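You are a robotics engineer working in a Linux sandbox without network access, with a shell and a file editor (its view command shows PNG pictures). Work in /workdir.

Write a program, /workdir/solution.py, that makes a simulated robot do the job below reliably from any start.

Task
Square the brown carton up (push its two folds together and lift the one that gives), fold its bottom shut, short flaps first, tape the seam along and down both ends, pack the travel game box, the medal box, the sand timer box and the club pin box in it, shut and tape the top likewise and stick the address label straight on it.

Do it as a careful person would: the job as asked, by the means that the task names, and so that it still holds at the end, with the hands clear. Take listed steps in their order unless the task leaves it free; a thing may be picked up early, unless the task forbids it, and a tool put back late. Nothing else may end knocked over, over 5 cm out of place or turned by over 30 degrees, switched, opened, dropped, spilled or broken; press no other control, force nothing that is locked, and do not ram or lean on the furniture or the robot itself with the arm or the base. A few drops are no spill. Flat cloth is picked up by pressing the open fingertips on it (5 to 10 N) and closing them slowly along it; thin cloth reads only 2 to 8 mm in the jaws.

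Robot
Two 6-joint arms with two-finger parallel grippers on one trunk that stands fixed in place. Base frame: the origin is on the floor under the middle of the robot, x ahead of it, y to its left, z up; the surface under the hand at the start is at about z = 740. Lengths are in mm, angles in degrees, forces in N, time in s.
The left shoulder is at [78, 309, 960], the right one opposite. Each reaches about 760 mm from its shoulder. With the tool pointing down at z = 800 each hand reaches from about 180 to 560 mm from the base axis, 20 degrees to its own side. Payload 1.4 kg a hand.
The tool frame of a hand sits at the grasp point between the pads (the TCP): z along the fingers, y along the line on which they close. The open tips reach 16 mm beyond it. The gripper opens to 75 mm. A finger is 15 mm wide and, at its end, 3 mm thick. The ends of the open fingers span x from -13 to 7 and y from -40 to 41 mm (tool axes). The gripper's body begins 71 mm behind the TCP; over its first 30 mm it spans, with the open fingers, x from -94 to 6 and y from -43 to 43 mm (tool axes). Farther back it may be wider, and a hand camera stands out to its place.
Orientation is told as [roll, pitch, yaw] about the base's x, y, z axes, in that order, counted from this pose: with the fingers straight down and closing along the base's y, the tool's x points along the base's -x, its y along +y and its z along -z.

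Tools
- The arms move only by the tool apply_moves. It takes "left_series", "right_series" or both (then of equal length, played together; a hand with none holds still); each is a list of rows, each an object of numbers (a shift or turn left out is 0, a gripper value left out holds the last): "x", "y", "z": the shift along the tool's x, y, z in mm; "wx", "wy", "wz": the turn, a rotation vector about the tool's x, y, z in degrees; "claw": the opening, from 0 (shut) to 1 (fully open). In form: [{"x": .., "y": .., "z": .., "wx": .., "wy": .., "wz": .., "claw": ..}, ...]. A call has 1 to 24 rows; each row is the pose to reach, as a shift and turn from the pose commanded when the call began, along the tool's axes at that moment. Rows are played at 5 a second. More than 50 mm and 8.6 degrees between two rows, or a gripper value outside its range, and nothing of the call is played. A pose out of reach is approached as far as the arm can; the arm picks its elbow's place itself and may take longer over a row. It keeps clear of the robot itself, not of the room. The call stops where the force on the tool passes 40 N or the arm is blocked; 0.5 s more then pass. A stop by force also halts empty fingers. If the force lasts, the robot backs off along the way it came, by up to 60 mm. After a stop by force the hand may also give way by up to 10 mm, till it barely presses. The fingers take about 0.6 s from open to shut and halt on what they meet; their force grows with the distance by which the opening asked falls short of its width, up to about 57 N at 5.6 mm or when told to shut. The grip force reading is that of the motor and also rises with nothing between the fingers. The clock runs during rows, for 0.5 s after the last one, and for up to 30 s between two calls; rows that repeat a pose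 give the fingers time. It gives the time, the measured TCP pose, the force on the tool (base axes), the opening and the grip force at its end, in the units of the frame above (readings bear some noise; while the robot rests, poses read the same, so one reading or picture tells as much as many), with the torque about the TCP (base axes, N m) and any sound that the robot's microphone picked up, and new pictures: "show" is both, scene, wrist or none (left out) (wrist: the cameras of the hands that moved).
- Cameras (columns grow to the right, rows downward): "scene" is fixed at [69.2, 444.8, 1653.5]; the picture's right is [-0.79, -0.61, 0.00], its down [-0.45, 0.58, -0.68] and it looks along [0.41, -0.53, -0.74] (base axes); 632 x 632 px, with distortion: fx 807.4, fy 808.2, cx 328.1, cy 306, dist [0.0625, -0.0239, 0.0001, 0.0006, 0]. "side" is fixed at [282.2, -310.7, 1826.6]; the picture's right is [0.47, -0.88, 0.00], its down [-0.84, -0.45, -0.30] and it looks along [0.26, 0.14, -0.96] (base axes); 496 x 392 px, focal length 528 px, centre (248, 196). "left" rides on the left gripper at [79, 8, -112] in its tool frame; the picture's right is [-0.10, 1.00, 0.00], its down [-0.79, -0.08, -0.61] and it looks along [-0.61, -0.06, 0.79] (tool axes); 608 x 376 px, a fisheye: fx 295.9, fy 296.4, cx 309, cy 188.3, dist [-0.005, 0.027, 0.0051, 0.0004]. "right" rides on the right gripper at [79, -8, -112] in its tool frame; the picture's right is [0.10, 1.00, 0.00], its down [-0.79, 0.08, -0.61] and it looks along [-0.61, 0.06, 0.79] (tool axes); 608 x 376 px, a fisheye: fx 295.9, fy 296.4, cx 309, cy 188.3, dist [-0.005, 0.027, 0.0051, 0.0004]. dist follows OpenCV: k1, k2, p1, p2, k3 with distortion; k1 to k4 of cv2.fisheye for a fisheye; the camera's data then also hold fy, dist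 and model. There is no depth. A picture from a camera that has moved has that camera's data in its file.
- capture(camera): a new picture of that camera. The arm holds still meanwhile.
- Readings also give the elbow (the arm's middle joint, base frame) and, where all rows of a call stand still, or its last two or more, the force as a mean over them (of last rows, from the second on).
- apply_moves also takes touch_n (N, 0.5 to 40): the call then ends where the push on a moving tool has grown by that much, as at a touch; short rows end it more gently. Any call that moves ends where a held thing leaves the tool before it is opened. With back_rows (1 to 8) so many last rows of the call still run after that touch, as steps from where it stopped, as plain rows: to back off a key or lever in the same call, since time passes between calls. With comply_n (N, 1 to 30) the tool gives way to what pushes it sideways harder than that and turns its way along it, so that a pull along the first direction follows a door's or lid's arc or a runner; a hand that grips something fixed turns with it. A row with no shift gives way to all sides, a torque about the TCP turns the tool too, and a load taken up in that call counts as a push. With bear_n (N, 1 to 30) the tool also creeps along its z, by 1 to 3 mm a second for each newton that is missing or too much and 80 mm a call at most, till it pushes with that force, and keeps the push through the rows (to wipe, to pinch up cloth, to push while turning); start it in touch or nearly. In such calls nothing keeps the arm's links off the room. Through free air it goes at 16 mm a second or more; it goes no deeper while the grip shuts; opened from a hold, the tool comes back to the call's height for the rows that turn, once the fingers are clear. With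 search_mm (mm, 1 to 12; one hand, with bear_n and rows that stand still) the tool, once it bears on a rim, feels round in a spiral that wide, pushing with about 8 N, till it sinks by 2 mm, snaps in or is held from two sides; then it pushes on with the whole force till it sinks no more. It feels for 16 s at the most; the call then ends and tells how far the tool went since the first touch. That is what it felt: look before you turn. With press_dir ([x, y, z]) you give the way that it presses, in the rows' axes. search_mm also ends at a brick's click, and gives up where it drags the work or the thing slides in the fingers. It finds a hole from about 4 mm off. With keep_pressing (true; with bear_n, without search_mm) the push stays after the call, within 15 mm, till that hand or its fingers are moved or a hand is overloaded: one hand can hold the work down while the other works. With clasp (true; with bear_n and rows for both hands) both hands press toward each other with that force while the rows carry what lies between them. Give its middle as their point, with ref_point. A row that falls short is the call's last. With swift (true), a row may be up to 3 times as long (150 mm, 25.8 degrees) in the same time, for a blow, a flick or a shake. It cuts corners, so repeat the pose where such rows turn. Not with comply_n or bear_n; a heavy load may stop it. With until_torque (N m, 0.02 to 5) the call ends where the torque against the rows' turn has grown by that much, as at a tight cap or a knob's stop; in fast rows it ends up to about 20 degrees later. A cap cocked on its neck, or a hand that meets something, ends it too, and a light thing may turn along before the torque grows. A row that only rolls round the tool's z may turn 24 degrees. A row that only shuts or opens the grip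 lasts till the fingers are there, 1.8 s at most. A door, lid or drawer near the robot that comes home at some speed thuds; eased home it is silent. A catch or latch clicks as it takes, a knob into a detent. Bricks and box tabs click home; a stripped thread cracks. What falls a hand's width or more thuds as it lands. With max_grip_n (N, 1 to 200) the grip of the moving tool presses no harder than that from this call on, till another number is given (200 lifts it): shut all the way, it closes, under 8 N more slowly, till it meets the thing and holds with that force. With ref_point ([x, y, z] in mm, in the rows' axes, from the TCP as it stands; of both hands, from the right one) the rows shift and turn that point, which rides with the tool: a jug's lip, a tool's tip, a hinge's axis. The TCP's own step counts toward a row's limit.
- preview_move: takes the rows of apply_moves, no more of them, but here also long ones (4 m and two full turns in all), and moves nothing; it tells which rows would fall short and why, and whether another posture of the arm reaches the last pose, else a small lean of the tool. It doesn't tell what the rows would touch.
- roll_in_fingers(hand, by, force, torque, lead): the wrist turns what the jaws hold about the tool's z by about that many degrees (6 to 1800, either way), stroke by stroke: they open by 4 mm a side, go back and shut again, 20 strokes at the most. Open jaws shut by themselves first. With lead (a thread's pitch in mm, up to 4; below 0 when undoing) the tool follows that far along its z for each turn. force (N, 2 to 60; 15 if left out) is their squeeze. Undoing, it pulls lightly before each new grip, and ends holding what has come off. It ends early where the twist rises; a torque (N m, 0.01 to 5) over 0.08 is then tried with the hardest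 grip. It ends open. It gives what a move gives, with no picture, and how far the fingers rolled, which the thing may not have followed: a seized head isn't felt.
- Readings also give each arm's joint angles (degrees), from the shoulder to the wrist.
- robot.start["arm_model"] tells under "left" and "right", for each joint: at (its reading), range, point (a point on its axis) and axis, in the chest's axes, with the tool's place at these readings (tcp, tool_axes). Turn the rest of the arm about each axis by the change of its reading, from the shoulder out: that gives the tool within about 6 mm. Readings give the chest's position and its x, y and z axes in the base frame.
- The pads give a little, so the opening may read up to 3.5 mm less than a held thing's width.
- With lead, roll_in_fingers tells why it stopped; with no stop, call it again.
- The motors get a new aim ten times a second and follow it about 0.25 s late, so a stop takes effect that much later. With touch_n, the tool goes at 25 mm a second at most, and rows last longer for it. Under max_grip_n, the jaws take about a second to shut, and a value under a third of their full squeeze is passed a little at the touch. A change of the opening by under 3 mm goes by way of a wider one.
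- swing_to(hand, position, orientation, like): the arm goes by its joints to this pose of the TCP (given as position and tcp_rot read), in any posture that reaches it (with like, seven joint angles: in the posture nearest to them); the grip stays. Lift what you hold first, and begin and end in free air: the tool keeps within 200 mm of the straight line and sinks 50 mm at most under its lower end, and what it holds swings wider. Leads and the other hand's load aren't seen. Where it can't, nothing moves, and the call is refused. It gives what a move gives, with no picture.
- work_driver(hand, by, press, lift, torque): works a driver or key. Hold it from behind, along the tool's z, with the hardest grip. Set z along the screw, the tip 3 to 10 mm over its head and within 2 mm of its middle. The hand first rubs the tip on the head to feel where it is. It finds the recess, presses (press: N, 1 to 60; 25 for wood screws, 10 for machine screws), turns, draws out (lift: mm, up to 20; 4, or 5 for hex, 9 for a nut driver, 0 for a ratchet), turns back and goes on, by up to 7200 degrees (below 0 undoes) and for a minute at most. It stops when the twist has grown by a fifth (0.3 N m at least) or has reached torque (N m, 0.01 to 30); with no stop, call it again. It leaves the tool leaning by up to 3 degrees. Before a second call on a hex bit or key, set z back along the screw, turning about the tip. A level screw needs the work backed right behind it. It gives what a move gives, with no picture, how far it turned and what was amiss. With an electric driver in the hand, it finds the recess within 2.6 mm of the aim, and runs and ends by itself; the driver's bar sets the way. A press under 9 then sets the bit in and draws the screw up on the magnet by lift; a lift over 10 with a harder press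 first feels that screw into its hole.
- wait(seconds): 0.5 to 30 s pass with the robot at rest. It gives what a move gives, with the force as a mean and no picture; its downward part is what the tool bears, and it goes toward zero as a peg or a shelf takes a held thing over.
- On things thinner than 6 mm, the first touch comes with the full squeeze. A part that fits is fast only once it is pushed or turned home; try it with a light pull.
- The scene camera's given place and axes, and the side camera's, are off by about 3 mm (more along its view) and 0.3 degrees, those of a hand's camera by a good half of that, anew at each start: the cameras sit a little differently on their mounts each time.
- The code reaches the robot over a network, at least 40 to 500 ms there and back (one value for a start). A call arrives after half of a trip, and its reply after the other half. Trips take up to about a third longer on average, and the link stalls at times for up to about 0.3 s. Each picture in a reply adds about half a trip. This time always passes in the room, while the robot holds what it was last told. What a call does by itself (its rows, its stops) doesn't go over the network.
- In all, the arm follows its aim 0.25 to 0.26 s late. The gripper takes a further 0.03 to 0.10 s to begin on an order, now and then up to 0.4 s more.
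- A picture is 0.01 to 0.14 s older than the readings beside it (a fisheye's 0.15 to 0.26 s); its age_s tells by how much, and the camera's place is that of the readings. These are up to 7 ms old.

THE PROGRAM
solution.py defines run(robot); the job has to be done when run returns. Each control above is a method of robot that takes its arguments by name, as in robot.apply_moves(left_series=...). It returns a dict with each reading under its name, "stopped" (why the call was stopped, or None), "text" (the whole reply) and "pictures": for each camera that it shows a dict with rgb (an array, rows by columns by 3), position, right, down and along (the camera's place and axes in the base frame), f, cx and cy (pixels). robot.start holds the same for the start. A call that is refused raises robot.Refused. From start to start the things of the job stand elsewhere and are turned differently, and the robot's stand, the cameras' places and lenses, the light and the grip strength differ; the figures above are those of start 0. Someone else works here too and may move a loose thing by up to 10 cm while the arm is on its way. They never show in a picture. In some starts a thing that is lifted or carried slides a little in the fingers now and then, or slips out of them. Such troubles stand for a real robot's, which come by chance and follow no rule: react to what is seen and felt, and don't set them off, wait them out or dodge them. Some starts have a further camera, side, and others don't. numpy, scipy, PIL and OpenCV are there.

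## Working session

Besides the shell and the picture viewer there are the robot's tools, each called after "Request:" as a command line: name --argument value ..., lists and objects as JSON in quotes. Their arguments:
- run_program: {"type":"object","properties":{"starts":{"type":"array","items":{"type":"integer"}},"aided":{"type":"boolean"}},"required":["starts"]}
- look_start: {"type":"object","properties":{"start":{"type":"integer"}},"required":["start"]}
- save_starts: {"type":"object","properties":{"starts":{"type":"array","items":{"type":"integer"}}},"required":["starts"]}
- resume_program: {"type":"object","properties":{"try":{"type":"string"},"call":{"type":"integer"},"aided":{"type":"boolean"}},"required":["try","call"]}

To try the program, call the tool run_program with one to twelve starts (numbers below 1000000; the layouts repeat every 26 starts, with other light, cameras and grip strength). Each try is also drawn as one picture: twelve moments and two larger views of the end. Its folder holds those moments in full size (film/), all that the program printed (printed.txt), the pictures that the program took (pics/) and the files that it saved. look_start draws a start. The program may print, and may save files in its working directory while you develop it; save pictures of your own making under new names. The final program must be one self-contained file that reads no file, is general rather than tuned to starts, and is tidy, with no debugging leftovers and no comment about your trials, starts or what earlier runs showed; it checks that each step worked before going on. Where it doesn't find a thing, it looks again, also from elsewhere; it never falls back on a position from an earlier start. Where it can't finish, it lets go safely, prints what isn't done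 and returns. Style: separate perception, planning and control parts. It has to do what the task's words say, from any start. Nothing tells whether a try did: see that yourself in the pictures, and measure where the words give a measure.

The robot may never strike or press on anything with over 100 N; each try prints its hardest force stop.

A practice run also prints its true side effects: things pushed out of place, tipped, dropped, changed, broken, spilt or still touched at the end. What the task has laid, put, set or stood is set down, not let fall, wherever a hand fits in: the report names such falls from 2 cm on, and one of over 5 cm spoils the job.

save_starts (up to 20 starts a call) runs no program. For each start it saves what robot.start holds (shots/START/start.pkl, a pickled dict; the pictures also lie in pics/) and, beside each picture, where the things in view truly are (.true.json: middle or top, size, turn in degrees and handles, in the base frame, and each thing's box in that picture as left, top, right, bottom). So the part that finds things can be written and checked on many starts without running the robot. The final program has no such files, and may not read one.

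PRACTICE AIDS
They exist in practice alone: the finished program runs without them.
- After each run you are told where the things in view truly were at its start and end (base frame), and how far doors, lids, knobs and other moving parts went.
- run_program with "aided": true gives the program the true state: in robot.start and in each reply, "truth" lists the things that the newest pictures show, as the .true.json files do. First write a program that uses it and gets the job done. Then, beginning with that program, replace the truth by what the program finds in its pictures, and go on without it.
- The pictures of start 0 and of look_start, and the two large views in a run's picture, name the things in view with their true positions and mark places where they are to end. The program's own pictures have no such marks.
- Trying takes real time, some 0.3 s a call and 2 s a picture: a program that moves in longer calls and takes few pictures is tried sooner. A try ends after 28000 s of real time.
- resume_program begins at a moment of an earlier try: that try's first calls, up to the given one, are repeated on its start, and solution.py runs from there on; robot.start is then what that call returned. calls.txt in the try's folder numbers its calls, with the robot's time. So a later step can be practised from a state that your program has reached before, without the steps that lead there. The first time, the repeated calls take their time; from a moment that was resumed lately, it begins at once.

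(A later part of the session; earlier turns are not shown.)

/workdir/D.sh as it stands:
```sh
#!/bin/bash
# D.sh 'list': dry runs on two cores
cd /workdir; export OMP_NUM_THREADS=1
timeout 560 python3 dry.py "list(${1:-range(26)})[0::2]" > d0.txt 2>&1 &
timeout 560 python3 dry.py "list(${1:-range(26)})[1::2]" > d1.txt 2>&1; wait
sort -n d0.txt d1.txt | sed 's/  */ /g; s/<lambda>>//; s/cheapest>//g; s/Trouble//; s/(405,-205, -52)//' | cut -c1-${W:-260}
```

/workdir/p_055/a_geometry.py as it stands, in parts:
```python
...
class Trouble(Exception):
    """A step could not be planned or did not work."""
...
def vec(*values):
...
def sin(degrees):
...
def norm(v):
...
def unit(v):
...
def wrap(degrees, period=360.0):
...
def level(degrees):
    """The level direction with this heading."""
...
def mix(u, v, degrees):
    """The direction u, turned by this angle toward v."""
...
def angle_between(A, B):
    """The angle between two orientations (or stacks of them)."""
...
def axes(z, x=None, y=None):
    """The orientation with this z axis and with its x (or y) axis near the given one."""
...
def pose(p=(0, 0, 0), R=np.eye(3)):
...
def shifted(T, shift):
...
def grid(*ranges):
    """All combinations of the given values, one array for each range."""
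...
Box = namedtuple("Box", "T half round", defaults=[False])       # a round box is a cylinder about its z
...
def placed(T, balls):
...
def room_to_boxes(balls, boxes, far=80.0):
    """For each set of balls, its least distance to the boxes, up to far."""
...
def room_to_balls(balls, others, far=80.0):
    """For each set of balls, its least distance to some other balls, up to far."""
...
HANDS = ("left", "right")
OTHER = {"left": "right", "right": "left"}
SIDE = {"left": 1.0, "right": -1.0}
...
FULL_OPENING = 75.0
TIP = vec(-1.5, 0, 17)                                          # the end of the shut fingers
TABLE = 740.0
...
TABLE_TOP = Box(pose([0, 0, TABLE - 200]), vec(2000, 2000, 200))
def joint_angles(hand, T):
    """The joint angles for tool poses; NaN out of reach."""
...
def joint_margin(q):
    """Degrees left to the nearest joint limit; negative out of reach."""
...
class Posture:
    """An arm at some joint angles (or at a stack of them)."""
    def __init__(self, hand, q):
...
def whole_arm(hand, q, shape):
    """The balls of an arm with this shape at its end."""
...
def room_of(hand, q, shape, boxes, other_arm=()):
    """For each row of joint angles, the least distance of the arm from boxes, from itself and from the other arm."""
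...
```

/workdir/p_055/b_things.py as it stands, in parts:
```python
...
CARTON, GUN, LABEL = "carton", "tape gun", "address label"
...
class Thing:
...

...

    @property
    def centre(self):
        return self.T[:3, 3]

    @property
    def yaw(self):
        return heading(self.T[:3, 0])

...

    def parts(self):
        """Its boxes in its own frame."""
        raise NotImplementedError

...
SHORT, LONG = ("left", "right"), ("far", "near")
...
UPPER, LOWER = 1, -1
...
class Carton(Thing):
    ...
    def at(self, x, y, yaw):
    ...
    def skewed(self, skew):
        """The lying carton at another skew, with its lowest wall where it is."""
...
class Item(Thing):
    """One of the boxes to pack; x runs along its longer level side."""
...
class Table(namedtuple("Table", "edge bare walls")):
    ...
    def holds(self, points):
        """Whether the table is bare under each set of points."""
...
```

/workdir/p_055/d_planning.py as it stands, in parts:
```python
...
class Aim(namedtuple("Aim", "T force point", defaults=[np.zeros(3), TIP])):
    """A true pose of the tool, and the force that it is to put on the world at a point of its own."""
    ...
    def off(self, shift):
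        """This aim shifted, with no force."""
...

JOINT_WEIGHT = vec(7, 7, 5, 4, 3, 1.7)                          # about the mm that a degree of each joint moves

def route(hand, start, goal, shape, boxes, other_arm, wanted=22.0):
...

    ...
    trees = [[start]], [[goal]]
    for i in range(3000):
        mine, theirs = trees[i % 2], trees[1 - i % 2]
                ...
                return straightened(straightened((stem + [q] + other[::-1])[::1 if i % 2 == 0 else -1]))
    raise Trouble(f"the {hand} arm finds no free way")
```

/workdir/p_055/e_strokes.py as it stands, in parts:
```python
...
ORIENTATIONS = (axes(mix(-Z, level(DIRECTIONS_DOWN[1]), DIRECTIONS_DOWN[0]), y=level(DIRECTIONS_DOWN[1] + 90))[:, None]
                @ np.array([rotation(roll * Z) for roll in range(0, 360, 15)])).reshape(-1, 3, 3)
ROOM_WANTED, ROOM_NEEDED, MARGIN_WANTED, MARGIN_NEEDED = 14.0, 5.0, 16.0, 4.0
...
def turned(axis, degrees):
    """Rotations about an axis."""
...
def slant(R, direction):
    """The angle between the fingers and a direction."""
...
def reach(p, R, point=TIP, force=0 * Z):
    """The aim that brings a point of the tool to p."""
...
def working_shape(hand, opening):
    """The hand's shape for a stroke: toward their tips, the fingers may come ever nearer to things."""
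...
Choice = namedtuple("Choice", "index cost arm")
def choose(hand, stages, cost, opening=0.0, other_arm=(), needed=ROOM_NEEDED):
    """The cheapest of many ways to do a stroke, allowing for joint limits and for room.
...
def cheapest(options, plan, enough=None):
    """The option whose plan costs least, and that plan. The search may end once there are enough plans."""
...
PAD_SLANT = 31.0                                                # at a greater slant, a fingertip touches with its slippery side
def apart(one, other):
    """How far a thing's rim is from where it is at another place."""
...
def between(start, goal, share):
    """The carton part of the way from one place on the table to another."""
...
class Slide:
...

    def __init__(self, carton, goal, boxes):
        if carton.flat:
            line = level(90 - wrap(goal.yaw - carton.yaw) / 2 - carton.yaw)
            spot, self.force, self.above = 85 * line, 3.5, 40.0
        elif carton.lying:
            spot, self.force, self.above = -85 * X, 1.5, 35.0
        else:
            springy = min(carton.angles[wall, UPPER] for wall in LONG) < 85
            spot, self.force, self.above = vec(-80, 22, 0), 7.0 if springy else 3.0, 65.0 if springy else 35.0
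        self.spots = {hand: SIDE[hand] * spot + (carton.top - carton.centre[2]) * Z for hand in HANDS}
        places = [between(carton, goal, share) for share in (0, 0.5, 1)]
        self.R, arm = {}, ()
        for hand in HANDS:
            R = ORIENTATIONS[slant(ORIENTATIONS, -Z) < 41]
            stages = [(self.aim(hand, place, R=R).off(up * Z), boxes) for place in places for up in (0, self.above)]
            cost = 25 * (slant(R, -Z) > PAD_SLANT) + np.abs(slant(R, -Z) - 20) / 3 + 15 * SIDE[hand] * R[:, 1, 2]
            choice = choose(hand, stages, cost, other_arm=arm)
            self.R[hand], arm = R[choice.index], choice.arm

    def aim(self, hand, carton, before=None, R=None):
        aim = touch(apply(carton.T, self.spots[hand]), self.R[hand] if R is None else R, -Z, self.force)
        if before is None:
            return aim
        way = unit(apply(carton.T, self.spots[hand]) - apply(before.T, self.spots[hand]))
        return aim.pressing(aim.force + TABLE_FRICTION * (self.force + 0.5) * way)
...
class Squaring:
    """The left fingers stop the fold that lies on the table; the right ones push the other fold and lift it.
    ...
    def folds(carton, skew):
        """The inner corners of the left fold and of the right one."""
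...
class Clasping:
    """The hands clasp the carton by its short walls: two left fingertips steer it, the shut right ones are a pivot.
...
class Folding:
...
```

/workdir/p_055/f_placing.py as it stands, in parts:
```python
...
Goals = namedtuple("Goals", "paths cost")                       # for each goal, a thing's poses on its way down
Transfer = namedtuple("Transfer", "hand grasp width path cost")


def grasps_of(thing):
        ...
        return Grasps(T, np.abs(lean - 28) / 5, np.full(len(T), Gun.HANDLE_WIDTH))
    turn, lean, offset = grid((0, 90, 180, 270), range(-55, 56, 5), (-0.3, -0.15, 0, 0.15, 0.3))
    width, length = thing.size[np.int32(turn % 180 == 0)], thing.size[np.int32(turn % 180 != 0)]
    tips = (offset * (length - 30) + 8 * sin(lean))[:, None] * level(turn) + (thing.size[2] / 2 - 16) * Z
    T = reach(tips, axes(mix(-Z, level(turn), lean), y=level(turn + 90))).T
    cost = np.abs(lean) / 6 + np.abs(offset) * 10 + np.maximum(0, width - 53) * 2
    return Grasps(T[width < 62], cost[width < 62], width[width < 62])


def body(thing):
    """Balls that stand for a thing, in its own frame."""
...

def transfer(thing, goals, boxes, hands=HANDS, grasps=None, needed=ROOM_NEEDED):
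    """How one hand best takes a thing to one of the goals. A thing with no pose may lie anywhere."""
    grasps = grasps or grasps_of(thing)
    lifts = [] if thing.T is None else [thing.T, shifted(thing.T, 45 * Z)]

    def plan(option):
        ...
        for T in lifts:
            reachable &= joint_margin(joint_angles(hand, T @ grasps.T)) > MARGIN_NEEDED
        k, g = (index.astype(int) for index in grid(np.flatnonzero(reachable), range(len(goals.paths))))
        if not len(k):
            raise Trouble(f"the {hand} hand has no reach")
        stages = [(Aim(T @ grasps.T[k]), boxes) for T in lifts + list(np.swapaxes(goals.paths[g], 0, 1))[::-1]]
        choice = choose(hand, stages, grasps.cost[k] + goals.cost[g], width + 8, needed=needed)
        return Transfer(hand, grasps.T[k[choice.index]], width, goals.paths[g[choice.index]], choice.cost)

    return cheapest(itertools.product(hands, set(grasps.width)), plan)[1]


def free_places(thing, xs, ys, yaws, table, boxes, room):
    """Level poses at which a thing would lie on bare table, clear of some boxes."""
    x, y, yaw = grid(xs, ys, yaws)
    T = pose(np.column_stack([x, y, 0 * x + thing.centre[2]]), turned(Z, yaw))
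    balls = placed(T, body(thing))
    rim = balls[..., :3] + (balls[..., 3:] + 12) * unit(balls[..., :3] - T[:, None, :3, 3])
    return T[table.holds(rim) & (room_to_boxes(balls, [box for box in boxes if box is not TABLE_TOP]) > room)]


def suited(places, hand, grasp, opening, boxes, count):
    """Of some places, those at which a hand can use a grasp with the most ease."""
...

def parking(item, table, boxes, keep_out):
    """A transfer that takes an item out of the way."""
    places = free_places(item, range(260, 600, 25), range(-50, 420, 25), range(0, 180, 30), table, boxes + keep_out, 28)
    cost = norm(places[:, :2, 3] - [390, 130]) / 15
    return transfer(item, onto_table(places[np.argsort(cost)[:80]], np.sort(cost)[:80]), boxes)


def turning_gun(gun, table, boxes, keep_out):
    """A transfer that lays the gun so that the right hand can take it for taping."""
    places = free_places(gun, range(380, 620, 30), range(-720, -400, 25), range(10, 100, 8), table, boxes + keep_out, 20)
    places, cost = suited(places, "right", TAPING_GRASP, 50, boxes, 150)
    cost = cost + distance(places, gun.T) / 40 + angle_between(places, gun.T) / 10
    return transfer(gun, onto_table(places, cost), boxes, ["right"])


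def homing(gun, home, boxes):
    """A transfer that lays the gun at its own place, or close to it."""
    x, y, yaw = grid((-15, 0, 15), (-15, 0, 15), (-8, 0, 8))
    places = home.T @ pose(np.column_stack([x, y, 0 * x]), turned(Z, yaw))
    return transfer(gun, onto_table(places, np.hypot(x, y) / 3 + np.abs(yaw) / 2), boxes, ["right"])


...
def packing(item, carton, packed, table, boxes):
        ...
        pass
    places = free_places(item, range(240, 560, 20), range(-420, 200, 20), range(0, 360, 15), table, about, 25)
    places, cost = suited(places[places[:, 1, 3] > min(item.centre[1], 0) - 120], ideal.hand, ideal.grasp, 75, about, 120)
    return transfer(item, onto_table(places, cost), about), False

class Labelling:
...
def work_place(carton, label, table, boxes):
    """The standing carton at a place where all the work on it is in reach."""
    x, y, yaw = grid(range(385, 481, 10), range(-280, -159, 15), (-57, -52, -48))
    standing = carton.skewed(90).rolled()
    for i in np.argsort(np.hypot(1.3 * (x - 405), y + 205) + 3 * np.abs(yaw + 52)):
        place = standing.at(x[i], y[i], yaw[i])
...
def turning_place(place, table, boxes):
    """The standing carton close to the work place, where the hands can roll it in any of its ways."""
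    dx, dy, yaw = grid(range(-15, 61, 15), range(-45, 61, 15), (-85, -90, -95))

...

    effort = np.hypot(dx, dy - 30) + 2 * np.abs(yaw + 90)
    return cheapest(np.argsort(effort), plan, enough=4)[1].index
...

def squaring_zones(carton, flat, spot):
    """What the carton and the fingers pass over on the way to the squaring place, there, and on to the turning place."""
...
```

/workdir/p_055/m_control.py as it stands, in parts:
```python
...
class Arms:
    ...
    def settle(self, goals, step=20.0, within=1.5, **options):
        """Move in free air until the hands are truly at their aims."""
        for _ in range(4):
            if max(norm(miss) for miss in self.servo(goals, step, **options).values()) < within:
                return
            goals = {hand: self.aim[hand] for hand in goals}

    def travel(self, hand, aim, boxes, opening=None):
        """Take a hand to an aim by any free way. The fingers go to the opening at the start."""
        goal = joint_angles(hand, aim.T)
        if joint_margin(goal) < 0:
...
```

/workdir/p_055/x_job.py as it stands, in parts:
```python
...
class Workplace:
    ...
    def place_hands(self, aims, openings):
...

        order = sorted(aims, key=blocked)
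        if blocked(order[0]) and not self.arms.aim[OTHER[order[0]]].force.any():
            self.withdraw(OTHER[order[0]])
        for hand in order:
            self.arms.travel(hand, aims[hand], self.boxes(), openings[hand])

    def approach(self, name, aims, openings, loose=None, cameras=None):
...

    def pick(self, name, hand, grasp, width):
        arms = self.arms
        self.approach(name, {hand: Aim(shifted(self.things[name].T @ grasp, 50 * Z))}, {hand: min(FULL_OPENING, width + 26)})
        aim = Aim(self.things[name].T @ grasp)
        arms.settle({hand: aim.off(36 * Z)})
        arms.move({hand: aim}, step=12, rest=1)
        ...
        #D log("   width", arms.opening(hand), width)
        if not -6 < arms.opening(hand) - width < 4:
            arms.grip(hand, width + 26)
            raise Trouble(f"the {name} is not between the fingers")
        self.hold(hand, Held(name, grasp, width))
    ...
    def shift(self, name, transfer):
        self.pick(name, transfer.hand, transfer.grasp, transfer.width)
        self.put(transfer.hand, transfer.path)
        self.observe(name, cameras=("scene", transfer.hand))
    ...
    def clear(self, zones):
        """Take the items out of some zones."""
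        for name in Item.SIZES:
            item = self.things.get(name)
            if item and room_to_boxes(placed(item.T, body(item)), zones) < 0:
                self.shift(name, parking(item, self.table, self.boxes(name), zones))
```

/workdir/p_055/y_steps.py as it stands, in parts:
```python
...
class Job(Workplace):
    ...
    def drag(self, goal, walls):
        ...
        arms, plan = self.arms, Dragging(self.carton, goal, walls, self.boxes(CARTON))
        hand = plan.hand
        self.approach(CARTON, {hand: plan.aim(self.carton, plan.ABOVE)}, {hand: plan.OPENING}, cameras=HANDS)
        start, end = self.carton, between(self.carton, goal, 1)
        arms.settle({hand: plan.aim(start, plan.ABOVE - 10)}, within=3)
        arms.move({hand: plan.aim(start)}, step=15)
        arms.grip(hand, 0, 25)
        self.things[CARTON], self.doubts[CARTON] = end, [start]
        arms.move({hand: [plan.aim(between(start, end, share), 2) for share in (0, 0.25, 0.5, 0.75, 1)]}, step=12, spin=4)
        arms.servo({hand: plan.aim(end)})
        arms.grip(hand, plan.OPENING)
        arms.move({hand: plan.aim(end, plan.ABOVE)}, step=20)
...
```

```bash
cd /workdir; cat sub.py; head -17 p/a_geometry.py; cat > ed1.py <<'E'
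from sub import sub
# ---- grasps, askew
sub('f','''Transfer = namedtuple("Transfer", "hand grasp width path cost")
''','''Transfer = namedtuple("Transfer", "hand grasp width path cost seize")      # the fingers close at seize, and then hold at grasp
ASKEW = sorted(itertools.product((0, -10, 10, -20, 20), repeat=2), key=lambda pair: abs(pair[0]) + 1.2 * abs(pair[1]))[:-4]
''')
sub('f','''    turn, lean, offset = grid((0, 90, 180, 270), range(-55, 56, 5), (-0.3, -0.15, 0, 0.15, 0.3))
    width, length = thing.size[np.int32(turn % 180 == 0)], thing.size[np.int32(turn % 180 != 0)]
    tips = (offset * (length - 30) + 8 * sin(lean))[:, None] * level(turn) + (thing.size[2] / 2 - 16) * Z
    T = reach(tips, axes(mix(-Z, level(turn), lean), y=level(turn + 90))).T
    cost = np.abs(lean) / 6 + np.abs(offset) * 10 + np.maximum(0, width - 53) * 2
''','''    depths = sorted({16, np.clip(thing.size[2] - 8, 16, 26)})
    turn, lean, offset, depth = grid((0, 90, 180, 270), range(-55, 56, 5), range(-22, 23, 11), depths)
    width, length = thing.size[np.int32(turn % 180 == 0)], thing.size[np.int32(turn % 180 != 0)]
    ahead = np.clip(offset + 8 * sin(lean), 14 - length / 2, length / 2 - 14)
    tips = ahead[:, None] * level(turn) + (thing.size[2] / 2 - depth)[:, None] * Z
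    T = reach(tips, axes(mix(-Z, level(turn), lean), y=level(turn + 90))).T
    cost = np.abs(lean) / 6 + np.abs(offset) * 14 / length + np.maximum(0, width - 53) * 2 + (depths[-1] - depth) * 0.6
''')
sub('f','''def body(thing):''','''def askew(T, twist, tilt):
    """Grasps with the hand turned about its fingertips. As the fingers close, they turn the thing to match."""
    R = turned(Z, twist) @ Rotation.from_rotvec(tilt * np.cross(T[:, :3, 1], Z), degrees=True).as_matrix() @ T[:, :3, :3]
    return reach(T[:, :3, 3] + T[:, :3, :3] @ TIP, R).T


def body(thing):''')
sub('f','''def transfer(thing, goals, boxes, hands=HANDS, grasps=None, needed=ROOM_NEEDED):''','''def transfer(thing, goals, boxes, hands=HANDS, grasps=None, needed=ROOM_NEEDED, turn=(0, 0)):''')
sub('f','''    lifts = [] if thing.T is None else [thing.T, shifted(thing.T, 45 * Z)]
''','''    seizes = askew(grasps.T, *turn)
    lifts = [] if thing.T is None else [thing.T, shifted(thing.T, 45 * Z)]
''')
sub('f','''            reachable &= joint_margin(joint_angles(hand, T @ grasps.T)) > MARGIN_NEEDED
''','''            q = joint_angles(hand, T @ seizes)
            reachable &= joint_margin(q) > MARGIN_NEEDED
            if reachable.any():
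                reachable[reachable] = room_of(hand, q[reachable], working_shape(hand, width + 8), boxes) > needed
''')
sub('f','''        stages = [(Aim(T @ grasps.T[k]), boxes) for T in lifts + list(np.swapaxes(goals.paths[g], 0, 1))[::-1]]
        choice = choose(hand, stages, grasps.cost[k] + goals.cost[g], width + 8, needed=needed)
        return Transfer(hand, grasps.T[k[choice.index]], width, goals.paths[g[choice.index]], choice.cost)

    return cheapest(itertools.product(hands, set(grasps.width)), plan)[1]
''','''        stages = [(Aim(T @ grasps.T[k]), boxes) for T in np.swapaxes(goals.paths[g], 0, 1)[::-1]]
        stages += [(Aim(T @ seizes[k]), boxes) for T in lifts]
        choice = choose(hand, stages, grasps.cost[k] + goals.cost[g], width + 8, needed=needed)
        k, g = k[choice.index], g[choice.index]
        return Transfer(hand, grasps.T[k], width, goals.paths[g], choice.cost, seizes[k])

    return cheapest(itertools.product(hands, set(grasps.width)), plan)[1]


def any_transfer(thing, goals, boxes, hands=HANDS):
    """A transfer; if the thing is hard to get at, one that takes it askew."""
    return cheapest(ASKEW, lambda turn: transfer(thing, goals, boxes, hands, turn=turn), enough=1)[1]
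''')
sub('f','''def free_places(thing, xs, ys, yaws, table, boxes, room):
    """Level poses at which a thing would lie on bare table, clear of some boxes."""
    x, y, yaw = grid(xs, ys, yaws)
    T = pose(np.column_stack([x, y, 0 * x + thing.centre[2]]), turned(Z, yaw))
    balls = placed(T, body(thing))
    rim = balls[..., :3] + (balls[..., 3:] + 12) * unit(balls[..., :3] - T[:, None, :3, 3])
    return T[table.holds(rim) & (room_to_boxes(balls, [box for box in boxes if box is not TABLE_TOP]) > room)]
''','''def free_places(thing, xs, ys, yaws, table, boxes, room):
    """Level poses at which a thing would lie on bare table, clear of some boxes; and how clear."""
    x, y, yaw = grid(xs, ys, yaws)
    T = pose(np.column_stack([x, y, 0 * x + TABLE + thing.rise]), turned(Z, yaw))
    balls = placed(T, body(thing))
    rim = balls[..., :3] + (balls[..., 3:] + 12) * unit(balls[..., :3] - T[:, None, :3, 3])
    T, balls = T[table.holds(rim)], balls[table.holds(rim)]
    clear = room_to_boxes(balls, [box for box in boxes if box is not TABLE_TOP])
    return T[clear > room], clear[clear > room]
''')
sub('f','''    places = free_places(item, range(260, 600, 25), range(-50, 420, 25), range(0, 180, 30), table, boxes + keep_out, 28)
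    cost = norm(places[:, :2, 3] - [390, 130]) / 15
    return transfer(item, onto_table(places[np.argsort(cost)[:80]], np.sort(cost)[:80]), boxes)
''','''    narrowed = [box._replace(half=box.half - [8, 8, 0]) for box in keep_out]
    places, room = free_places(item, range(260, 680, 20), range(-20, 420, 20), range(0, 180, 30), table, boxes + narrowed, 16)
    cost = norm(places[:, :2, 3] - [390, 130]) / 15 + np.maximum(0, 32 - room) + np.maximum(0, places[:, 0, 3] - 560) / 5
    best = np.argsort(cost)[:90]
    return any_transfer(item, onto_table(places[best], cost[best]), boxes)
''')
sub('f','''    places = free_places(gun, range(380, 620, 30), range(-720, -400, 25), range(10, 100, 8), table, boxes + keep_out, 20)
''','''    places, _ = free_places(gun, range(380, 620, 30), range(-720, -400, 25), range(10, 100, 8), table, boxes + keep_out, 20)
''')
sub('f','''    return transfer(gun, onto_table(places, cost), boxes, ["right"])
''','''    return any_transfer(gun, onto_table(places, cost), boxes, ["right"])
''')
sub('f','''    x, y, yaw = grid((-15, 0, 15), (-15, 0, 15), (-8, 0, 8))
    places = home.T @ pose(np.column_stack([x, y, 0 * x]), turned(Z, yaw))
    return transfer(gun, onto_table(places, np.hypot(x, y) / 3 + np.abs(yaw) / 2), boxes, ["right"])
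''','''    x, y, yaw = grid(range(-20, 21, 10), range(-20, 21, 10), range(-18, 19, 6))
    places = home.T @ pose(np.column_stack([x, y, 0 * x]), turned(Z, yaw))
    return any_transfer(gun, onto_table(places, np.hypot(x, y) / 2 + np.abs(yaw)), boxes, ["right"])
''')
sub('f','''    places = free_places(item, range(240, 560, 20), range(-420, 200, 20), range(0, 360, 15), table, about, 25)
''','''    places, _ = free_places(item, range(240, 560, 20), range(-420, 200, 20), range(0, 360, 15), table, about, 25)
''')
sub('f','''    return transfer(item, onto_table(places, cost), about), False''','''    return any_transfer(item, onto_table(places, cost), about), False''')
sub('b','''    def parts(self):
        return [Box(pose(), self.size / 2)]
''','''    @property
    def rise(self):
        return self.size[2] / 2

    def parts(self):
        return [Box(pose(), self.size / 2)]
''')
sub('b','''    def parts(self):
        return [Box(pose(self.HANDLE)''','''    rise = HEIGHT

    def parts(self):
        return [Box(pose(self.HANDLE)''')
# ---- work place, zones, ways
sub('f','''    x, y, yaw = grid(range(385, 481, 10), range(-280, -159, 15), (-57, -52, -48))''','''    x, y, yaw = grid(range(385, 481, 10), range(-280, -159, 15), (-55, -50, -46))''')
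sub('f','''y + 205) + 3 * np.abs(yaw + 52))''','''y + 220) + 3 * np.abs(yaw + 50))''')
sub('f','''    dx, dy, yaw = grid(range(-15, 61, 15), range(-45, 61, 15), (-85, -90, -95))''','''    dx, dy, yaw = grid(range(-15, 61, 15), range(-30, 76, 15), (-85, -90, -95))''')
sub('f','''np.hypot(dx, dy - 30)''','''np.hypot(dx, dy - 45)''')
s=open('p/f_placing.py').read(); i=s.index('def squaring_zones')
open('p/f_placing.py','w').write(s[:i]+'''def shadow(place):
    """Where the carton would keep the hands from an item."""
    return zone(place.at(*place.centre[:2], -90), 200, 400, -90, 500)


def track(carton, goal):
    """What the flat carton passes over on its way to a goal."""
    return [zone(between(carton, goal, share), 188, 188, 126, 126) for share in np.linspace(1, 0, 6)]


def squaring_zones(flat, spot):
    """What the carton passes over from the squaring place on to the turning place, and what the hands do."""
    return ([zone(between(flat.skewed(90), spot, share), 115, 115, 135, 135) for share in np.linspace(0, 1, 5)]
            + [zone(flat, 205, 205, 60, 60), zone(flat, 300, 0, 110, 75)])


def next_stop(carton, goal, boxes):
    """Where to slide the flat carton first: to the goal if that way is free, or else to a place from which it is."""
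    least = min(4, room_between(track(carton, goal)[-1:], boxes) - 2)
    dx, dy = grid(range(-120, 41, 40), range(-120, 121, 30))
    stops = [carton.at(carton.centre[0] + dx[i], carton.centre[1] + dy[i], carton.yaw) for i in np.argsort(np.hypot(dx, dy))[1:]]
    for stop in [goal, *stops]:
        if room_between(track(carton, stop) + track(stop, goal), boxes) > least:
            return stop
    raise Trouble("there is no way for the flat carton")


def squaring_place(carton, spot, table, boxes):
    """The flat carton where it can be squared up (where it lies, if that will do), and its next stop on the way."""
    dx, dy, yaw = grid(range(-140, 61, 20), range(-120, 161, 20), (carton.yaw, -100, -94, -88, -82))
    effort = np.hypot(dx, dy) + 2 * np.abs(wrap(yaw - carton.yaw))
    effort[effort < 30] *= 20
    for i in np.argsort(effort):
        flat = carton.at(carton.centre[0] + dx[i], carton.centre[1] + dy[i], yaw[i])
        if not -104 < flat.yaw < -72 or Squaring.folds(flat, 2)[:, 0].min() < table.edge + 70:
            continue
        if room_between(squaring_zones(flat, spot)[:-1] + track(flat, flat)[:int(effort[i] > 0)], boxes) < 4:
            continue
        with contextlib.suppress(Trouble):
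            if Clasping(flat.skewed(90), spot, boxes).cost + Squaring(flat, boxes).cost < (50 if effort[i] else 75):
                return flat, next_stop(carton, flat, boxes)
    raise Trouble("there is no room to square the carton")


''')
sub('y','''        for _ in range(4):
            flat = squaring_place(self.carton, self.spot, self.table, fixed)
            #D log("place", *[(c.centre[:2], round(c.yaw)) for c in (self.place, self.spot, flat)])
            self.clear(squaring_zones(self.carton, flat, self.spot) + turning_zones(self.spot) + [work_zone(self.place)])
            if apart(flat, self.carton) < 0.1:
                return
            self.slide(flat)
''','''        for _ in range(5):
            flat, stop = squaring_place(self.carton, self.spot, self.table, fixed)
            #D log("place", *[(c.centre[:2], round(c.yaw)) for c in (self.place, self.spot, flat, stop)])
            self.clear(track(self.carton, stop)[:-1] + track(stop, flat) + squaring_zones(flat, self.spot)
                       + turning_zones(self.spot) + [work_zone(self.place), shadow(self.place)])
            if apart(flat, self.carton) < 0.1:
                return
            self.slide(stop)
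''')
# ---- Slide: other spots if the left hand cannot reach
sub('e','''    def __init__(self, carton, goal, boxes):
        if carton.flat:
            line = level(90 - wrap(goal.yaw - carton.yaw) / 2 - carton.yaw)
            spot, self.force, self.above = 85 * line, 3.5, 40.0
        elif carton.lying:
            spot, self.force, self.above = -85 * X, 1.5, 35.0
        else:
            springy = min(carton.angles[wall, UPPER] for wall in LONG) < 85
            spot, self.force, self.above = vec(-80, 22, 0), 7.0 if springy else 3.0, 65.0 if springy else 35.0
        self.spots = {hand: SIDE[hand] * spot + (carton.top - carton.centre[2]) * Z for hand in HANDS}
        places = [between(carton, goal, share) for share in (0, 0.5, 1)]
        self.R, arm = {}, ()
        for hand in HANDS:
            R = ORIENTATIONS[slant(ORIENTATIONS, -Z) < 41]
            stages = [(self.aim(hand, place, R=R).off(up * Z), boxes) for place in places for up in (0, self.above)]
            cost = 25 * (slant(R, -Z) > PAD_SLANT) + np.abs(slant(R, -Z) - 20) / 3 + 15 * SIDE[hand] * R[:, 1, 2]
            choice = choose(hand, stages, cost, other_arm=arm)
            self.R[hand], arm = R[choice.index], choice.arm
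''','''    def __init__(self, carton, goal, boxes):
        if carton.flat:
            left = 90 - wrap(goal.yaw - carton.yaw) / 2 - carton.yaw
            spots, self.force, self.above = [85 * level(left), 105 * level(left + 25), 110 * level(left + 45)], 3.5, 40.0
        elif carton.lying:
            spots, self.force, self.above = [-85 * X], 1.5, 35.0
        else:
            springy = min(carton.angles[wall, UPPER] for wall in LONG) < 85
            spots, self.force, self.above = [vec(-80, 22, 0)], 7.0 if springy else 3.0, 65.0 if springy else 35.0
        places = [between(carton, goal, share) for share in (0, 0.5, 1)]
        R = ORIENTATIONS[slant(ORIENTATIONS, -Z) < 41]

        def plan(spot):
            self.spots = {hand: SIDE[hand] * spot + (carton.top - carton.centre[2]) * Z for hand in HANDS}
            chosen, total, arm = {}, 0.0, ()
            for hand in HANDS:
                stages = [(self.aim(hand, place, R=R).off(up * Z), boxes) for place in places for up in (0, self.above)]
                cost = 25 * (slant(R, -Z) > PAD_SLANT) + np.abs(slant(R, -Z) - 20) / 3 + 15 * SIDE[hand] * R[:, 1, 2]
                index, cost, arm = choose(hand, stages, cost, other_arm=arm)
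                chosen[hand], total = R[index], total + cost
            return Choice((self.spots, chosen), total + 8 * (spot is not spots[0]), arm)

        self.spots, self.R = cheapest(spots, plan)[1].index
''')
# ---- pick with seize
sub('x','''    def pick(self, name, hand, grasp, width):
        arms = self.arms
        self.approach(name, {hand: Aim(shifted(self.things[name].T @ grasp, 50 * Z))}, {hand: min(FULL_OPENING, width + 26)})
        aim = Aim(self.things[name].T @ grasp)
''','''    def pick(self, name, hand, grasp, width, seize=None):
        arms, seize = self.arms, grasp if seize is None else seize
        turned_by = angle_between(grasp, seize)
        opening = min(FULL_OPENING, width + 26 + turned_by / 2)
        self.approach(name, {hand: Aim(shifted(self.things[name].T @ seize, 50 * Z))}, {hand: opening})
        aim = Aim(self.things[name].T @ seize)
''')
sub('x','''        if not -6 < arms.opening(hand) - width < 4:
            arms.grip(hand, width + 26)
''','''        if not -6 < arms.opening(hand) - width < 4 + turned_by / 2:
            arms.grip(hand, opening)
''')
sub('x','''        self.pick(name, transfer.hand, transfer.grasp, transfer.width)
''','''        self.pick(name, transfer.hand, transfer.grasp, transfer.width, transfer.seize)
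''')
E
python3 ed1.py && ./D.sh
```

```text
def sub(f,a,b):
    f='/workdir/p/'+[n for n in __import__('os').listdir('/workdir/p') if n.startswith(f+'_')][0]
    s=open(f).read(); assert s.count(a)==1,(f,s.count(a),a); open(f,'w').write(s.replace(a,b))
"""Set up a flat carton, tape its bottom, pack four boxes, tape its top and label it.

Lengths are in mm, angles in degrees, forces in N. Poses are 4 x 4 matrices in the base frame.
The file has five parts: models, perception, planning, control and the job itself.
"""
import contextlib
import itertools
import math
from collections import namedtuple

import cv2
import numpy as np
from scipy.linalg import block_diag
from scipy.spatial.distance import cdist
from scipy.spatial.transform import Rotation


 0 (435,-220, -50)(435,-175, -95) FAIL [square the carton up] ('the right hand has no room or no reach') square>lay_out>clear>parking>any_transfer>transfer>plan>choose:65 | 2 calls 0 pics 4s cpu 2
 1 (405,-220, -50)(405,-175, -95) trL taR taR S(405,-220, -50)(405,-175, -95) trL trR meL meR saL saR clL clR taR taR | 552 calls 187 pics 1122s cpu 15
 2 (405,-220, -50)(405,-175, -95) trL meL taR taR S(405,-220, -50)(405,-175, -95) trL trR meL meR saL saR clL clR taR taR | 563 calls 191 pics 1137s cpu 16
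 3 (405,-220, -50)(405,-175, -95) trL meL clL S(454,-189, -91)(434,-189, -82) taR taR S(405,-220, -50)(405,-175, -95) trL FAIL [pack the travel game box] ('the right arm finds no free way') pack>pick>pick>approach>place_hands>travel>route:62 | 297 calls 110 pi
 4 (405,-220, -50)(405,-175, -95) trL meL saL clL S(495,-218, -9)(455,-238, -82) taR taR S(405,-220, -50)(405,-175, -95) trL trR meL meR saR clL clR taR taR | 584 calls 201 pics 1174s cpu 16
 5 (405,-220, -50)(405,-175, -95) meL S(525,-186, -78)(505,-166, -82) taR taR S(405,-220, -50)(405,-175, -95) trL FAIL [pack the travel game box] ('the right arm finds no free way') pack>pick>pick>approach>place_hands>travel>route:62 | 275 calls 102 pics 579s 
 6 (405,-220, -50)(405,-175, -95) trL meL taR taR S(405,-220, -50)(405,-175, -95) trL trR meL meR saL saR clL clR taR taR | 561 calls 191 pics 1142s cpu 16
 7 (405,-220, -50)(405,-175, -95) trL meL taR taR S(405,-220, -50)(405,-175, -95) trL FAIL [pack the travel game box] ('the right arm finds no free way') pack>pick>pick>approach>place_hands>travel>route:62 | 277 calls 100 pics 568s cpu 20
 8 (405,-220, -50)(405,-175, -95) trL S(444,-133, -50)(444,-133, -82) taR taR S(405,-220, -50)(405,-175, -95) trL FAIL [pack the travel game box] ('the right arm finds no free way') pack>pick>pick>approach>place_hands>travel>route:62 | 272 calls 102 pics 563s 
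 9 (445,-220, -50)(445,-175, -95) trR meL saL clL taR taR S(445,-220, -50)(445,-175, -95) trL trR meL meR saL saR clL clR taR taR | 584 calls 199 pics 1181s cpu 15
10 (405,-220, -50)(405,-175, -95) trL FAIL [square the carton up] ('the right hand has no room or no reach') square>lay_out>clear>parking>any_transfer>transfer>plan>choose:65 | 13 calls 4 pics 22s cpu 3
11 (405,-220, -50)(405,-175, -95) trL meL taR taR S(405,-220, -50)(405,-175, -95) trL trR meL meR saL saR clL clR taR taR | 564 calls 191 pics 1145s cpu 16
12 (405,-220, -50)(405,-175, -95) trL saL clL S(440,-278, -75)(440,-258, -82) taR S(405,-220, -50)(405,-175, -95) trL FAIL [pack the travel game box] ('the right arm finds no free way') pack>pick>pick>approach>place_hands>travel>route:62 | 285 calls 106 pics 5
13 (405,-220, -50)(405,-175, -95) trL meL saL clL taR S(405,-220, -50)(405,-175, -95) trL FAIL [pack the travel game box] ('the right arm finds no free way') pack>pick>pick>approach>place_hands>travel>route:62 | 288 calls 104 pics 595s cpu 21
14 (405,-220, -50)(405,-175, -95) meL saL taR taR S(405,-220, -50)(405,-175, -95) trL trR meL meR saL saR clL clR taR taR | 567 calls 191 pics 1143s cpu 16
15 (405,-220, -50)(405,-175, -95) trL FAIL [square the carton up] ('the right hand has no reach') square>lay_out>clear>parking>any_transfer>transfer>plan:62 | 13 calls 4 pics 22s cpu 2
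16 (405,-220, -50)(405,-175, -95) trL saL taR taR S(405,-220, -50)(405,-175, -95) trL trR meL meR saL saR clR taR taR | 552 calls 187 pics 1126s cpu 15
17 (405,-220, -50)(405,-175, -95) trL meL saL clR S(496,-333, -77)(476,-313, -94) taR clR S(405,-220, -50)(405,-175, -95) FAIL [turn it over] ('the right arm finds no free way') turn>roll>bring>slide>slide>approach>place_hands>travel>route:62 | 257 calls 80 pi
18 (405,-220, -50)(405,-175, -85) trL meL saL clL S(531,-318, -73)(431,-278, -82) taR taR S(405,-220, -50)(405,-175, -85) trL trR meL meR saR clL clR taR taR | 577 calls 201 pics 1171s cpu 21
19 (405,-220, -50)(390,-175, -85) trL meL clL taR taR S(405,-220, -50)(390,-175, -85) trL trR meL meR saR clL clR taR taR | 566 calls 191 pics 1156s cpu 17
20 (405,-220, -50)(405,-175, -95) trL meL clL taR taR S(405,-220, -50)(405,-175, -95) trL trR meL meR saL saR clR taR taR | 561 calls 191 pics 1133s cpu 17
21 (405,-220, -50)(390,-175, -85) FAIL [square the carton up] ('there is no room to square the carton') square>lay_out>squaring_place:301 | 2 calls 0 pics 4s cpu 3
22 (405,-220, -50)(405,-175, -95) trL clL S(421,-269, -49)(421,-269, -88) taR taR S(405,-220, -50)(405,-175, -95) trL FAIL [pack the travel game box] ('the right arm finds no free way') pack>pick>pick>approach>place_hands>travel>route:62 | 286 calls 106 pics 5
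23 (405,-220, -50)(405,-175, -95) trL meL clR S(518,-244, -21)(518,-184, -21) S(518,-184, -21)(498,-144, -82) taR taR S(405,-220, -50)(405,-175, -95) trL FAIL [pack the travel game box] ('the right arm finds no free way') pack>pick>pick>approach>place_hands>tr
24 (405,-220, -50)(405,-175, -95) trL meL taR taR S(405,-220, -50)(405,-175, -95) trL FAIL [pack the travel game box] ('the right arm finds no free way') pack>pick>pick>approach>place_hands>travel>route:62 | 278 calls 100 pics 578s cpu 24
25 (405,-220, -50)(405,-175, -95) trL saL S(515,-229, -70)(455,-169, -82) taR taR S(405,-220, -50)(405,-175, -95) trL trR meL meR saL saR clL clR taR taR | 572 calls 197 pics 1158s cpu 22
```

```bash
cd /workdir; cat > dry_patch.py <<'E'
_route=route
def route(hand,start,goal,shape,boxes,other_arm,wanted=22.0):
    try: return _route(hand,start,goal,shape,boxes,other_arm,wanted)
    except Trouble:
        for q in (start,goal):
            b=whole_arm(hand,q,shape); T=Posture(hand,q).tool
            print('ROUTE',q,T[:3,3],T[:3,2],'room',room_of(hand,q[None],shape,boxes,other_arm),room_of(hand,q[None],shape,[TABLE_TOP],()),'other',room_to_balls(b,other_arm),[ (i,int(room_to_boxes(b,[x]))) for i,x in enumerate(boxes) if room_to_boxes(b,[x])<25])
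        raise
E
OMP_NUM_THREADS=1 timeout 500 python3 dry.py '[3,17]' | cut -c1-250 | grep ROUTE; python3 - <<'E'
exec(open('/workdir/t_far.py').read().split("for s in range")[0])
for s in (0,10,15):
    th,tb=layout(s); it=th['medal box']; bx=boxes(th,tb,'medal box')
    g=grasps_of(it)
    for turn in ASKEW:
        T=it.T@askew(g.T,*turn); q=joint_angles('right',T); ok=joint_margin(q)>4
        if ok.any():
            r=room_of('right',q[ok],working_shape('right',58),bx); r2=room_of('right',q[ok],working_shape('right',58),boxes(th,tb,'medal box','carton'))
            if r2.max()>0: print(s,turn,ok.sum(),int(r.max()),int(r2.max()),end='; ')
    print()
E
```

```text
ROUTE [-33.3  52.  104.6  41.8  23.8  -4.1] [ 387.8 -334.8  798.8] [ 0.4  0.8 -0.4] room [-1.7] [1.1] other 80.0 [(1, 1), (3, -1), (4, -1), (5, 17), (6, 0), (7, 2), (8, 17)]
ROUTE [45.  44.3 81.3 54.4 90.  -0. ] [338.9 -21.1 815. ] [ 0.  0. -1.] room [19.5] [58.] other 80.0 [(13, 19), (22, 24)]
ROUTE [ 52.9  61.9  49.5  68.5  90.  -97.1] [401.3  79.3 810. ] [-0. -0. -1.] room [15.7] [53.] other 23.652928036138604 []
ROUTE [-8.6 25.8 76.2 70.4 71.4  7.6] [ 438.7 -298.1  971.6] [ 0.2  0.3 -0.9] room [24.9] [80.] other 80.0 [(4, 24)]
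0 (0, 20) 10 3 3; 0 (20, 10) 8 11 11; 0 (10, 20) 14 8 8; 
10 (0, 0) 48 21 21; 10 (-10, 0) 48 21 21; 10 (10, 0) 46 20 20; 10 (0, -10) 54 15 15; 10 (0, 10) 44 15 15; 10 (-20, 0) 48 20 20; 10 (20, 0) 44 20 20; 10 (-10, -10) 48 15 15; 10 (-10, 10) 48 15 15; 10 (10, -10) 54 15 15; 10 (10, 10) 38 15 15; 10 (0, -20) 54 4 6; 10 (0, 20) 44 10 10; 10 (-20, -10) 44 9 9; 10 (-20, 10) 54 15 15; 10 (20, -10) 104 15 15; 10 (20, 10) 59 14 14; 10 (-10, -20) 48 2 2; 10 (-10, 20) 48 10 10; 10 (10, -20) 134 9 9; 10 (10, 20) 104 9 9; 
15 (0, 0) 28 8 8; 15 (-10, 0) 28 10 10; 15 (10, 0) 28 3 11; 15 (0, -10) 34 5 5; 15 (0, 10) 28 2 11; 15 (-20, 0) 28 14 14; 15 (20, 0) 24 2 5; 15 (-10, -10) 28 5 5; 15 (-10, 10) 34 13 13; 15 (10, -10) 34 10 12; 15 (10, 10) 24 1 1; 15 (0, -20) 34 1 1; 15 (0, 20) 24 0 5; 15 (-20, -10) 20 5 5; 15 (-20, 10) 34 14 14; 15 (20, -10) 34 11 13; 15 (-10, 20) 34 9 9; 15 (10, -20) 38 7 7; 
```

```bash
cd /workdir; rm dry_patch.py; cat > ed2.py <<'E'
from sub import sub
s=open('p/f_placing.py').read(); i=s.index('def parking'); j=s.index('def turning_gun')
open('p/f_placing.py','w').write(s[:i]+'''def parking(item, table, boxes, keep_out):
    """A transfer that takes an item out of some zones, or else nearer to where both hands get at it."""
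    def plan(zones):
        places, room = free_places(item, range(260, 680, 20), range(-60, 420, 20), range(0, 360, 30), table, boxes + zones, 16)
        away = norm(places[:, :2, 3] - [390, 130])
        cost = away / 15 + np.maximum(0, 32 - room) + np.maximum(0, places[:, 0, 3] - 560) / 5 + angle_between(places, item.T) / 60
        cost[(away > norm(item.centre[:2] - [390, 130]) - 50) & (not zones)] = np.inf
        best = np.argsort(cost)[:200 if zones else 2000:2 if zones else 13]
        return any_transfer(item, onto_table(places[best], cost[best]), boxes)

    return cheapest([[box._replace(half=box.half - [8, 8, 0]) for box in keep_out], []], plan, enough=1)[1]


'''+s[j:])
sub('x','''        for name in Item.SIZES:
            item = self.things.get(name)
            if item and room_to_boxes(placed(item.T, body(item)), zones) < 0:
''','''        for name in [*Item.SIZES] * 3:
            item = self.things.get(name)
            if item and room_to_boxes(placed(item.T, body(item)), zones) < 0:
''')
sub('x','''        order = sorted(aims, key=blocked)
        if blocked(order[0]) and not self.arms.aim[OTHER[order[0]]].force.any():
            self.withdraw(OTHER[order[0]])
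        for hand in order:
            self.arms.travel(hand, aims[hand], self.boxes(), openings[hand])
''','''        def make_way(hand):
            if not self.arms.aim[OTHER[hand]].force.any():
                self.withdraw(OTHER[hand])

        order = sorted(aims, key=blocked)
        if blocked(order[0]):
            make_way(order[0])
        try:
            for hand in order:
                self.arms.travel(hand, aims[hand], self.boxes(), openings[hand])
        except NoWay:
            make_way(hand)
            for hand in sorted(aims, key=lambda other: other != hand):
                self.arms.travel(hand, aims[hand], self.boxes(), openings[hand])
''')
sub('d','''JOINT_WEIGHT =''','''class NoWay(Trouble):
    """Something stands between an arm and its goal."""


JOINT_WEIGHT =''')
sub('d','''raise Trouble(f"the {hand} arm finds''','''raise NoWay(f"the {hand} arm finds''')
sub('d','range(3000)','range(2000)')
sub('y','''        hand = plan.hand
        self.approach(CARTON, {hand: plan.aim(self.carton, plan.ABOVE)}, {hand: plan.OPENING}, cameras=HANDS)
        start, end = self.carton, between(self.carton, goal, 1)
''','''        hand = plan.hand
        self.watch(self.carton.centre, [OTHER[hand]], aside=45, span=380)
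        self.approach(CARTON, {hand: plan.aim(self.carton, plan.ABOVE)}, {hand: plan.OPENING}, cameras=HANDS)
        start, end = self.carton, between(self.carton, goal, 1)
        beyond = between(start, end, 1.08)
''')
sub('y','''plan.aim(between(start, end, share), 2) for share in (0, 0.25, 0.5, 0.75, 1)]}, step=12, spin=4)
        arms.servo({hand: plan.aim(end)})
''','''plan.aim(between(start, beyond, share), 2) for share in (0, 0.25, 0.5, 0.75, 1)]}, step=12, spin=4)
        arms.servo({hand: plan.aim(beyond)})
''')
E
python3 ed2.py; cat > t21.py <<'E'
exec(open('/workdir/t_far.py').read().split("for s in range")[0])
th,tb=layout(21); c=th['carton']; fixed=boxes(th,tb,'carton',*Item.SIZES)
place=work_place(c,th['label'],tb,fixed); spot=turning_place(place,tb,fixed)
print(P(c.T),P(spot.T),tb.edge,P(th['label'].T),room_between(turning_zones(spot)[:1],fixed))
for dx,dy,yaw in [(0,0,c.yaw),(-20,0,-88),(-20,-20,-88),(-40,-20,-88),(-40,0,-82),(-60,0,-82),(-40,-40,-88)]:
    f=c.at(c.centre[0]+dx,c.centre[1]+dy,yaw); r=[int(room_between([z],fixed)) for z in squaring_zones(f,spot)+track(f,f)[:1]]
    try: k=int(Clasping(f.skewed(90),spot,fixed).cost)
    except Trouble as e: k=e
    try: k2=int(Squaring(f,fixed).cost)
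    except Trouble as e: k2=e
    print(P(f.T),int(Squaring.folds(f,2)[:,0].min()-tb.edge),r,k,k2)
E
OMP_NUM_THREADS=1 python3 t21.py & OMP_NUM_THREADS=1 timeout 500 python3 dry.py '[0,10,15,17,3]' | sed 's/  */ /g; s/<lambda>>//; s/cheapest>//g; s/Trouble//'| cut -c1-330; wait
```

```text
(422,-310, -83) (390,-175, -85) 245.0 (565, -61, -22) 6.36553955078125
(422,-310, -83) 154 [-6, -5, -4, -2, -1, 39, 43, 0] 35 19
(402,-310, -88) 150 [3, -6, -2, 0, -1, 38, 46, 9] 22 17
(402,-330, -88) 150 [22, 3, -2, -1, -1, 18, 47, 27] 37 17
(382,-330, -88) 130 [29, 9, 3, 3, -1, 27, 67, 31] 36 17
(382,-310, -82) 111 [27, 19, 11, 4, -1, 46, 80, 35] 36 17
(362,-310, -82) 91 [46, 34, 21, 9, -1, 50, 80, 55] 34 17
(382,-350, -88) 130 [48, 23, 5, 1, -1, 20, 68, 11] the right hand has no room or no reach 19
 0 (435,-220, -50)(435,-175, -95) meR saL clL taR taR S(435,-220, -50)(435,-175, -95) trL trR meL meR saL saR clL clR taR taR | 580 calls 195 pics 1170s cpu 16
10 (405,-220, -50)(405,-175, -95) trL meR clL S(491,-333, -74)(471,-313, -88) taR taR S(405,-220, -50)(405,-175, -95) trL trR meL meR saL saR clR clR taR taR | 586 calls 201 pics 1196s cpu 18
15 (405,-220, -50)(405,-175, -95) trL meR saL taR taR S(405,-220, -50)(405,-175, -95) trR meL meR saL saR clL clR taR taR | 569 calls 191 pics 1158s cpu 16
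17 (405,-220, -50)(405,-175, -95) trR meL saL clL S(496,-333, -77)(476,-313, -94) taR S(405,-220, -50)(405,-175, -95) trL trR meL meR saL saR clL clR taR | 571 calls 197 pics 1149s cpu 18
 3 (405,-220, -50)(405,-175, -95) trL meL clL S(454,-189, -91)(434,-189, -82) taR taR S(405,-220, -50)(405,-175, -95) trL trR meL meR saL saR clR taR taR | 572 calls 197 pics 1165s cpu 19
```

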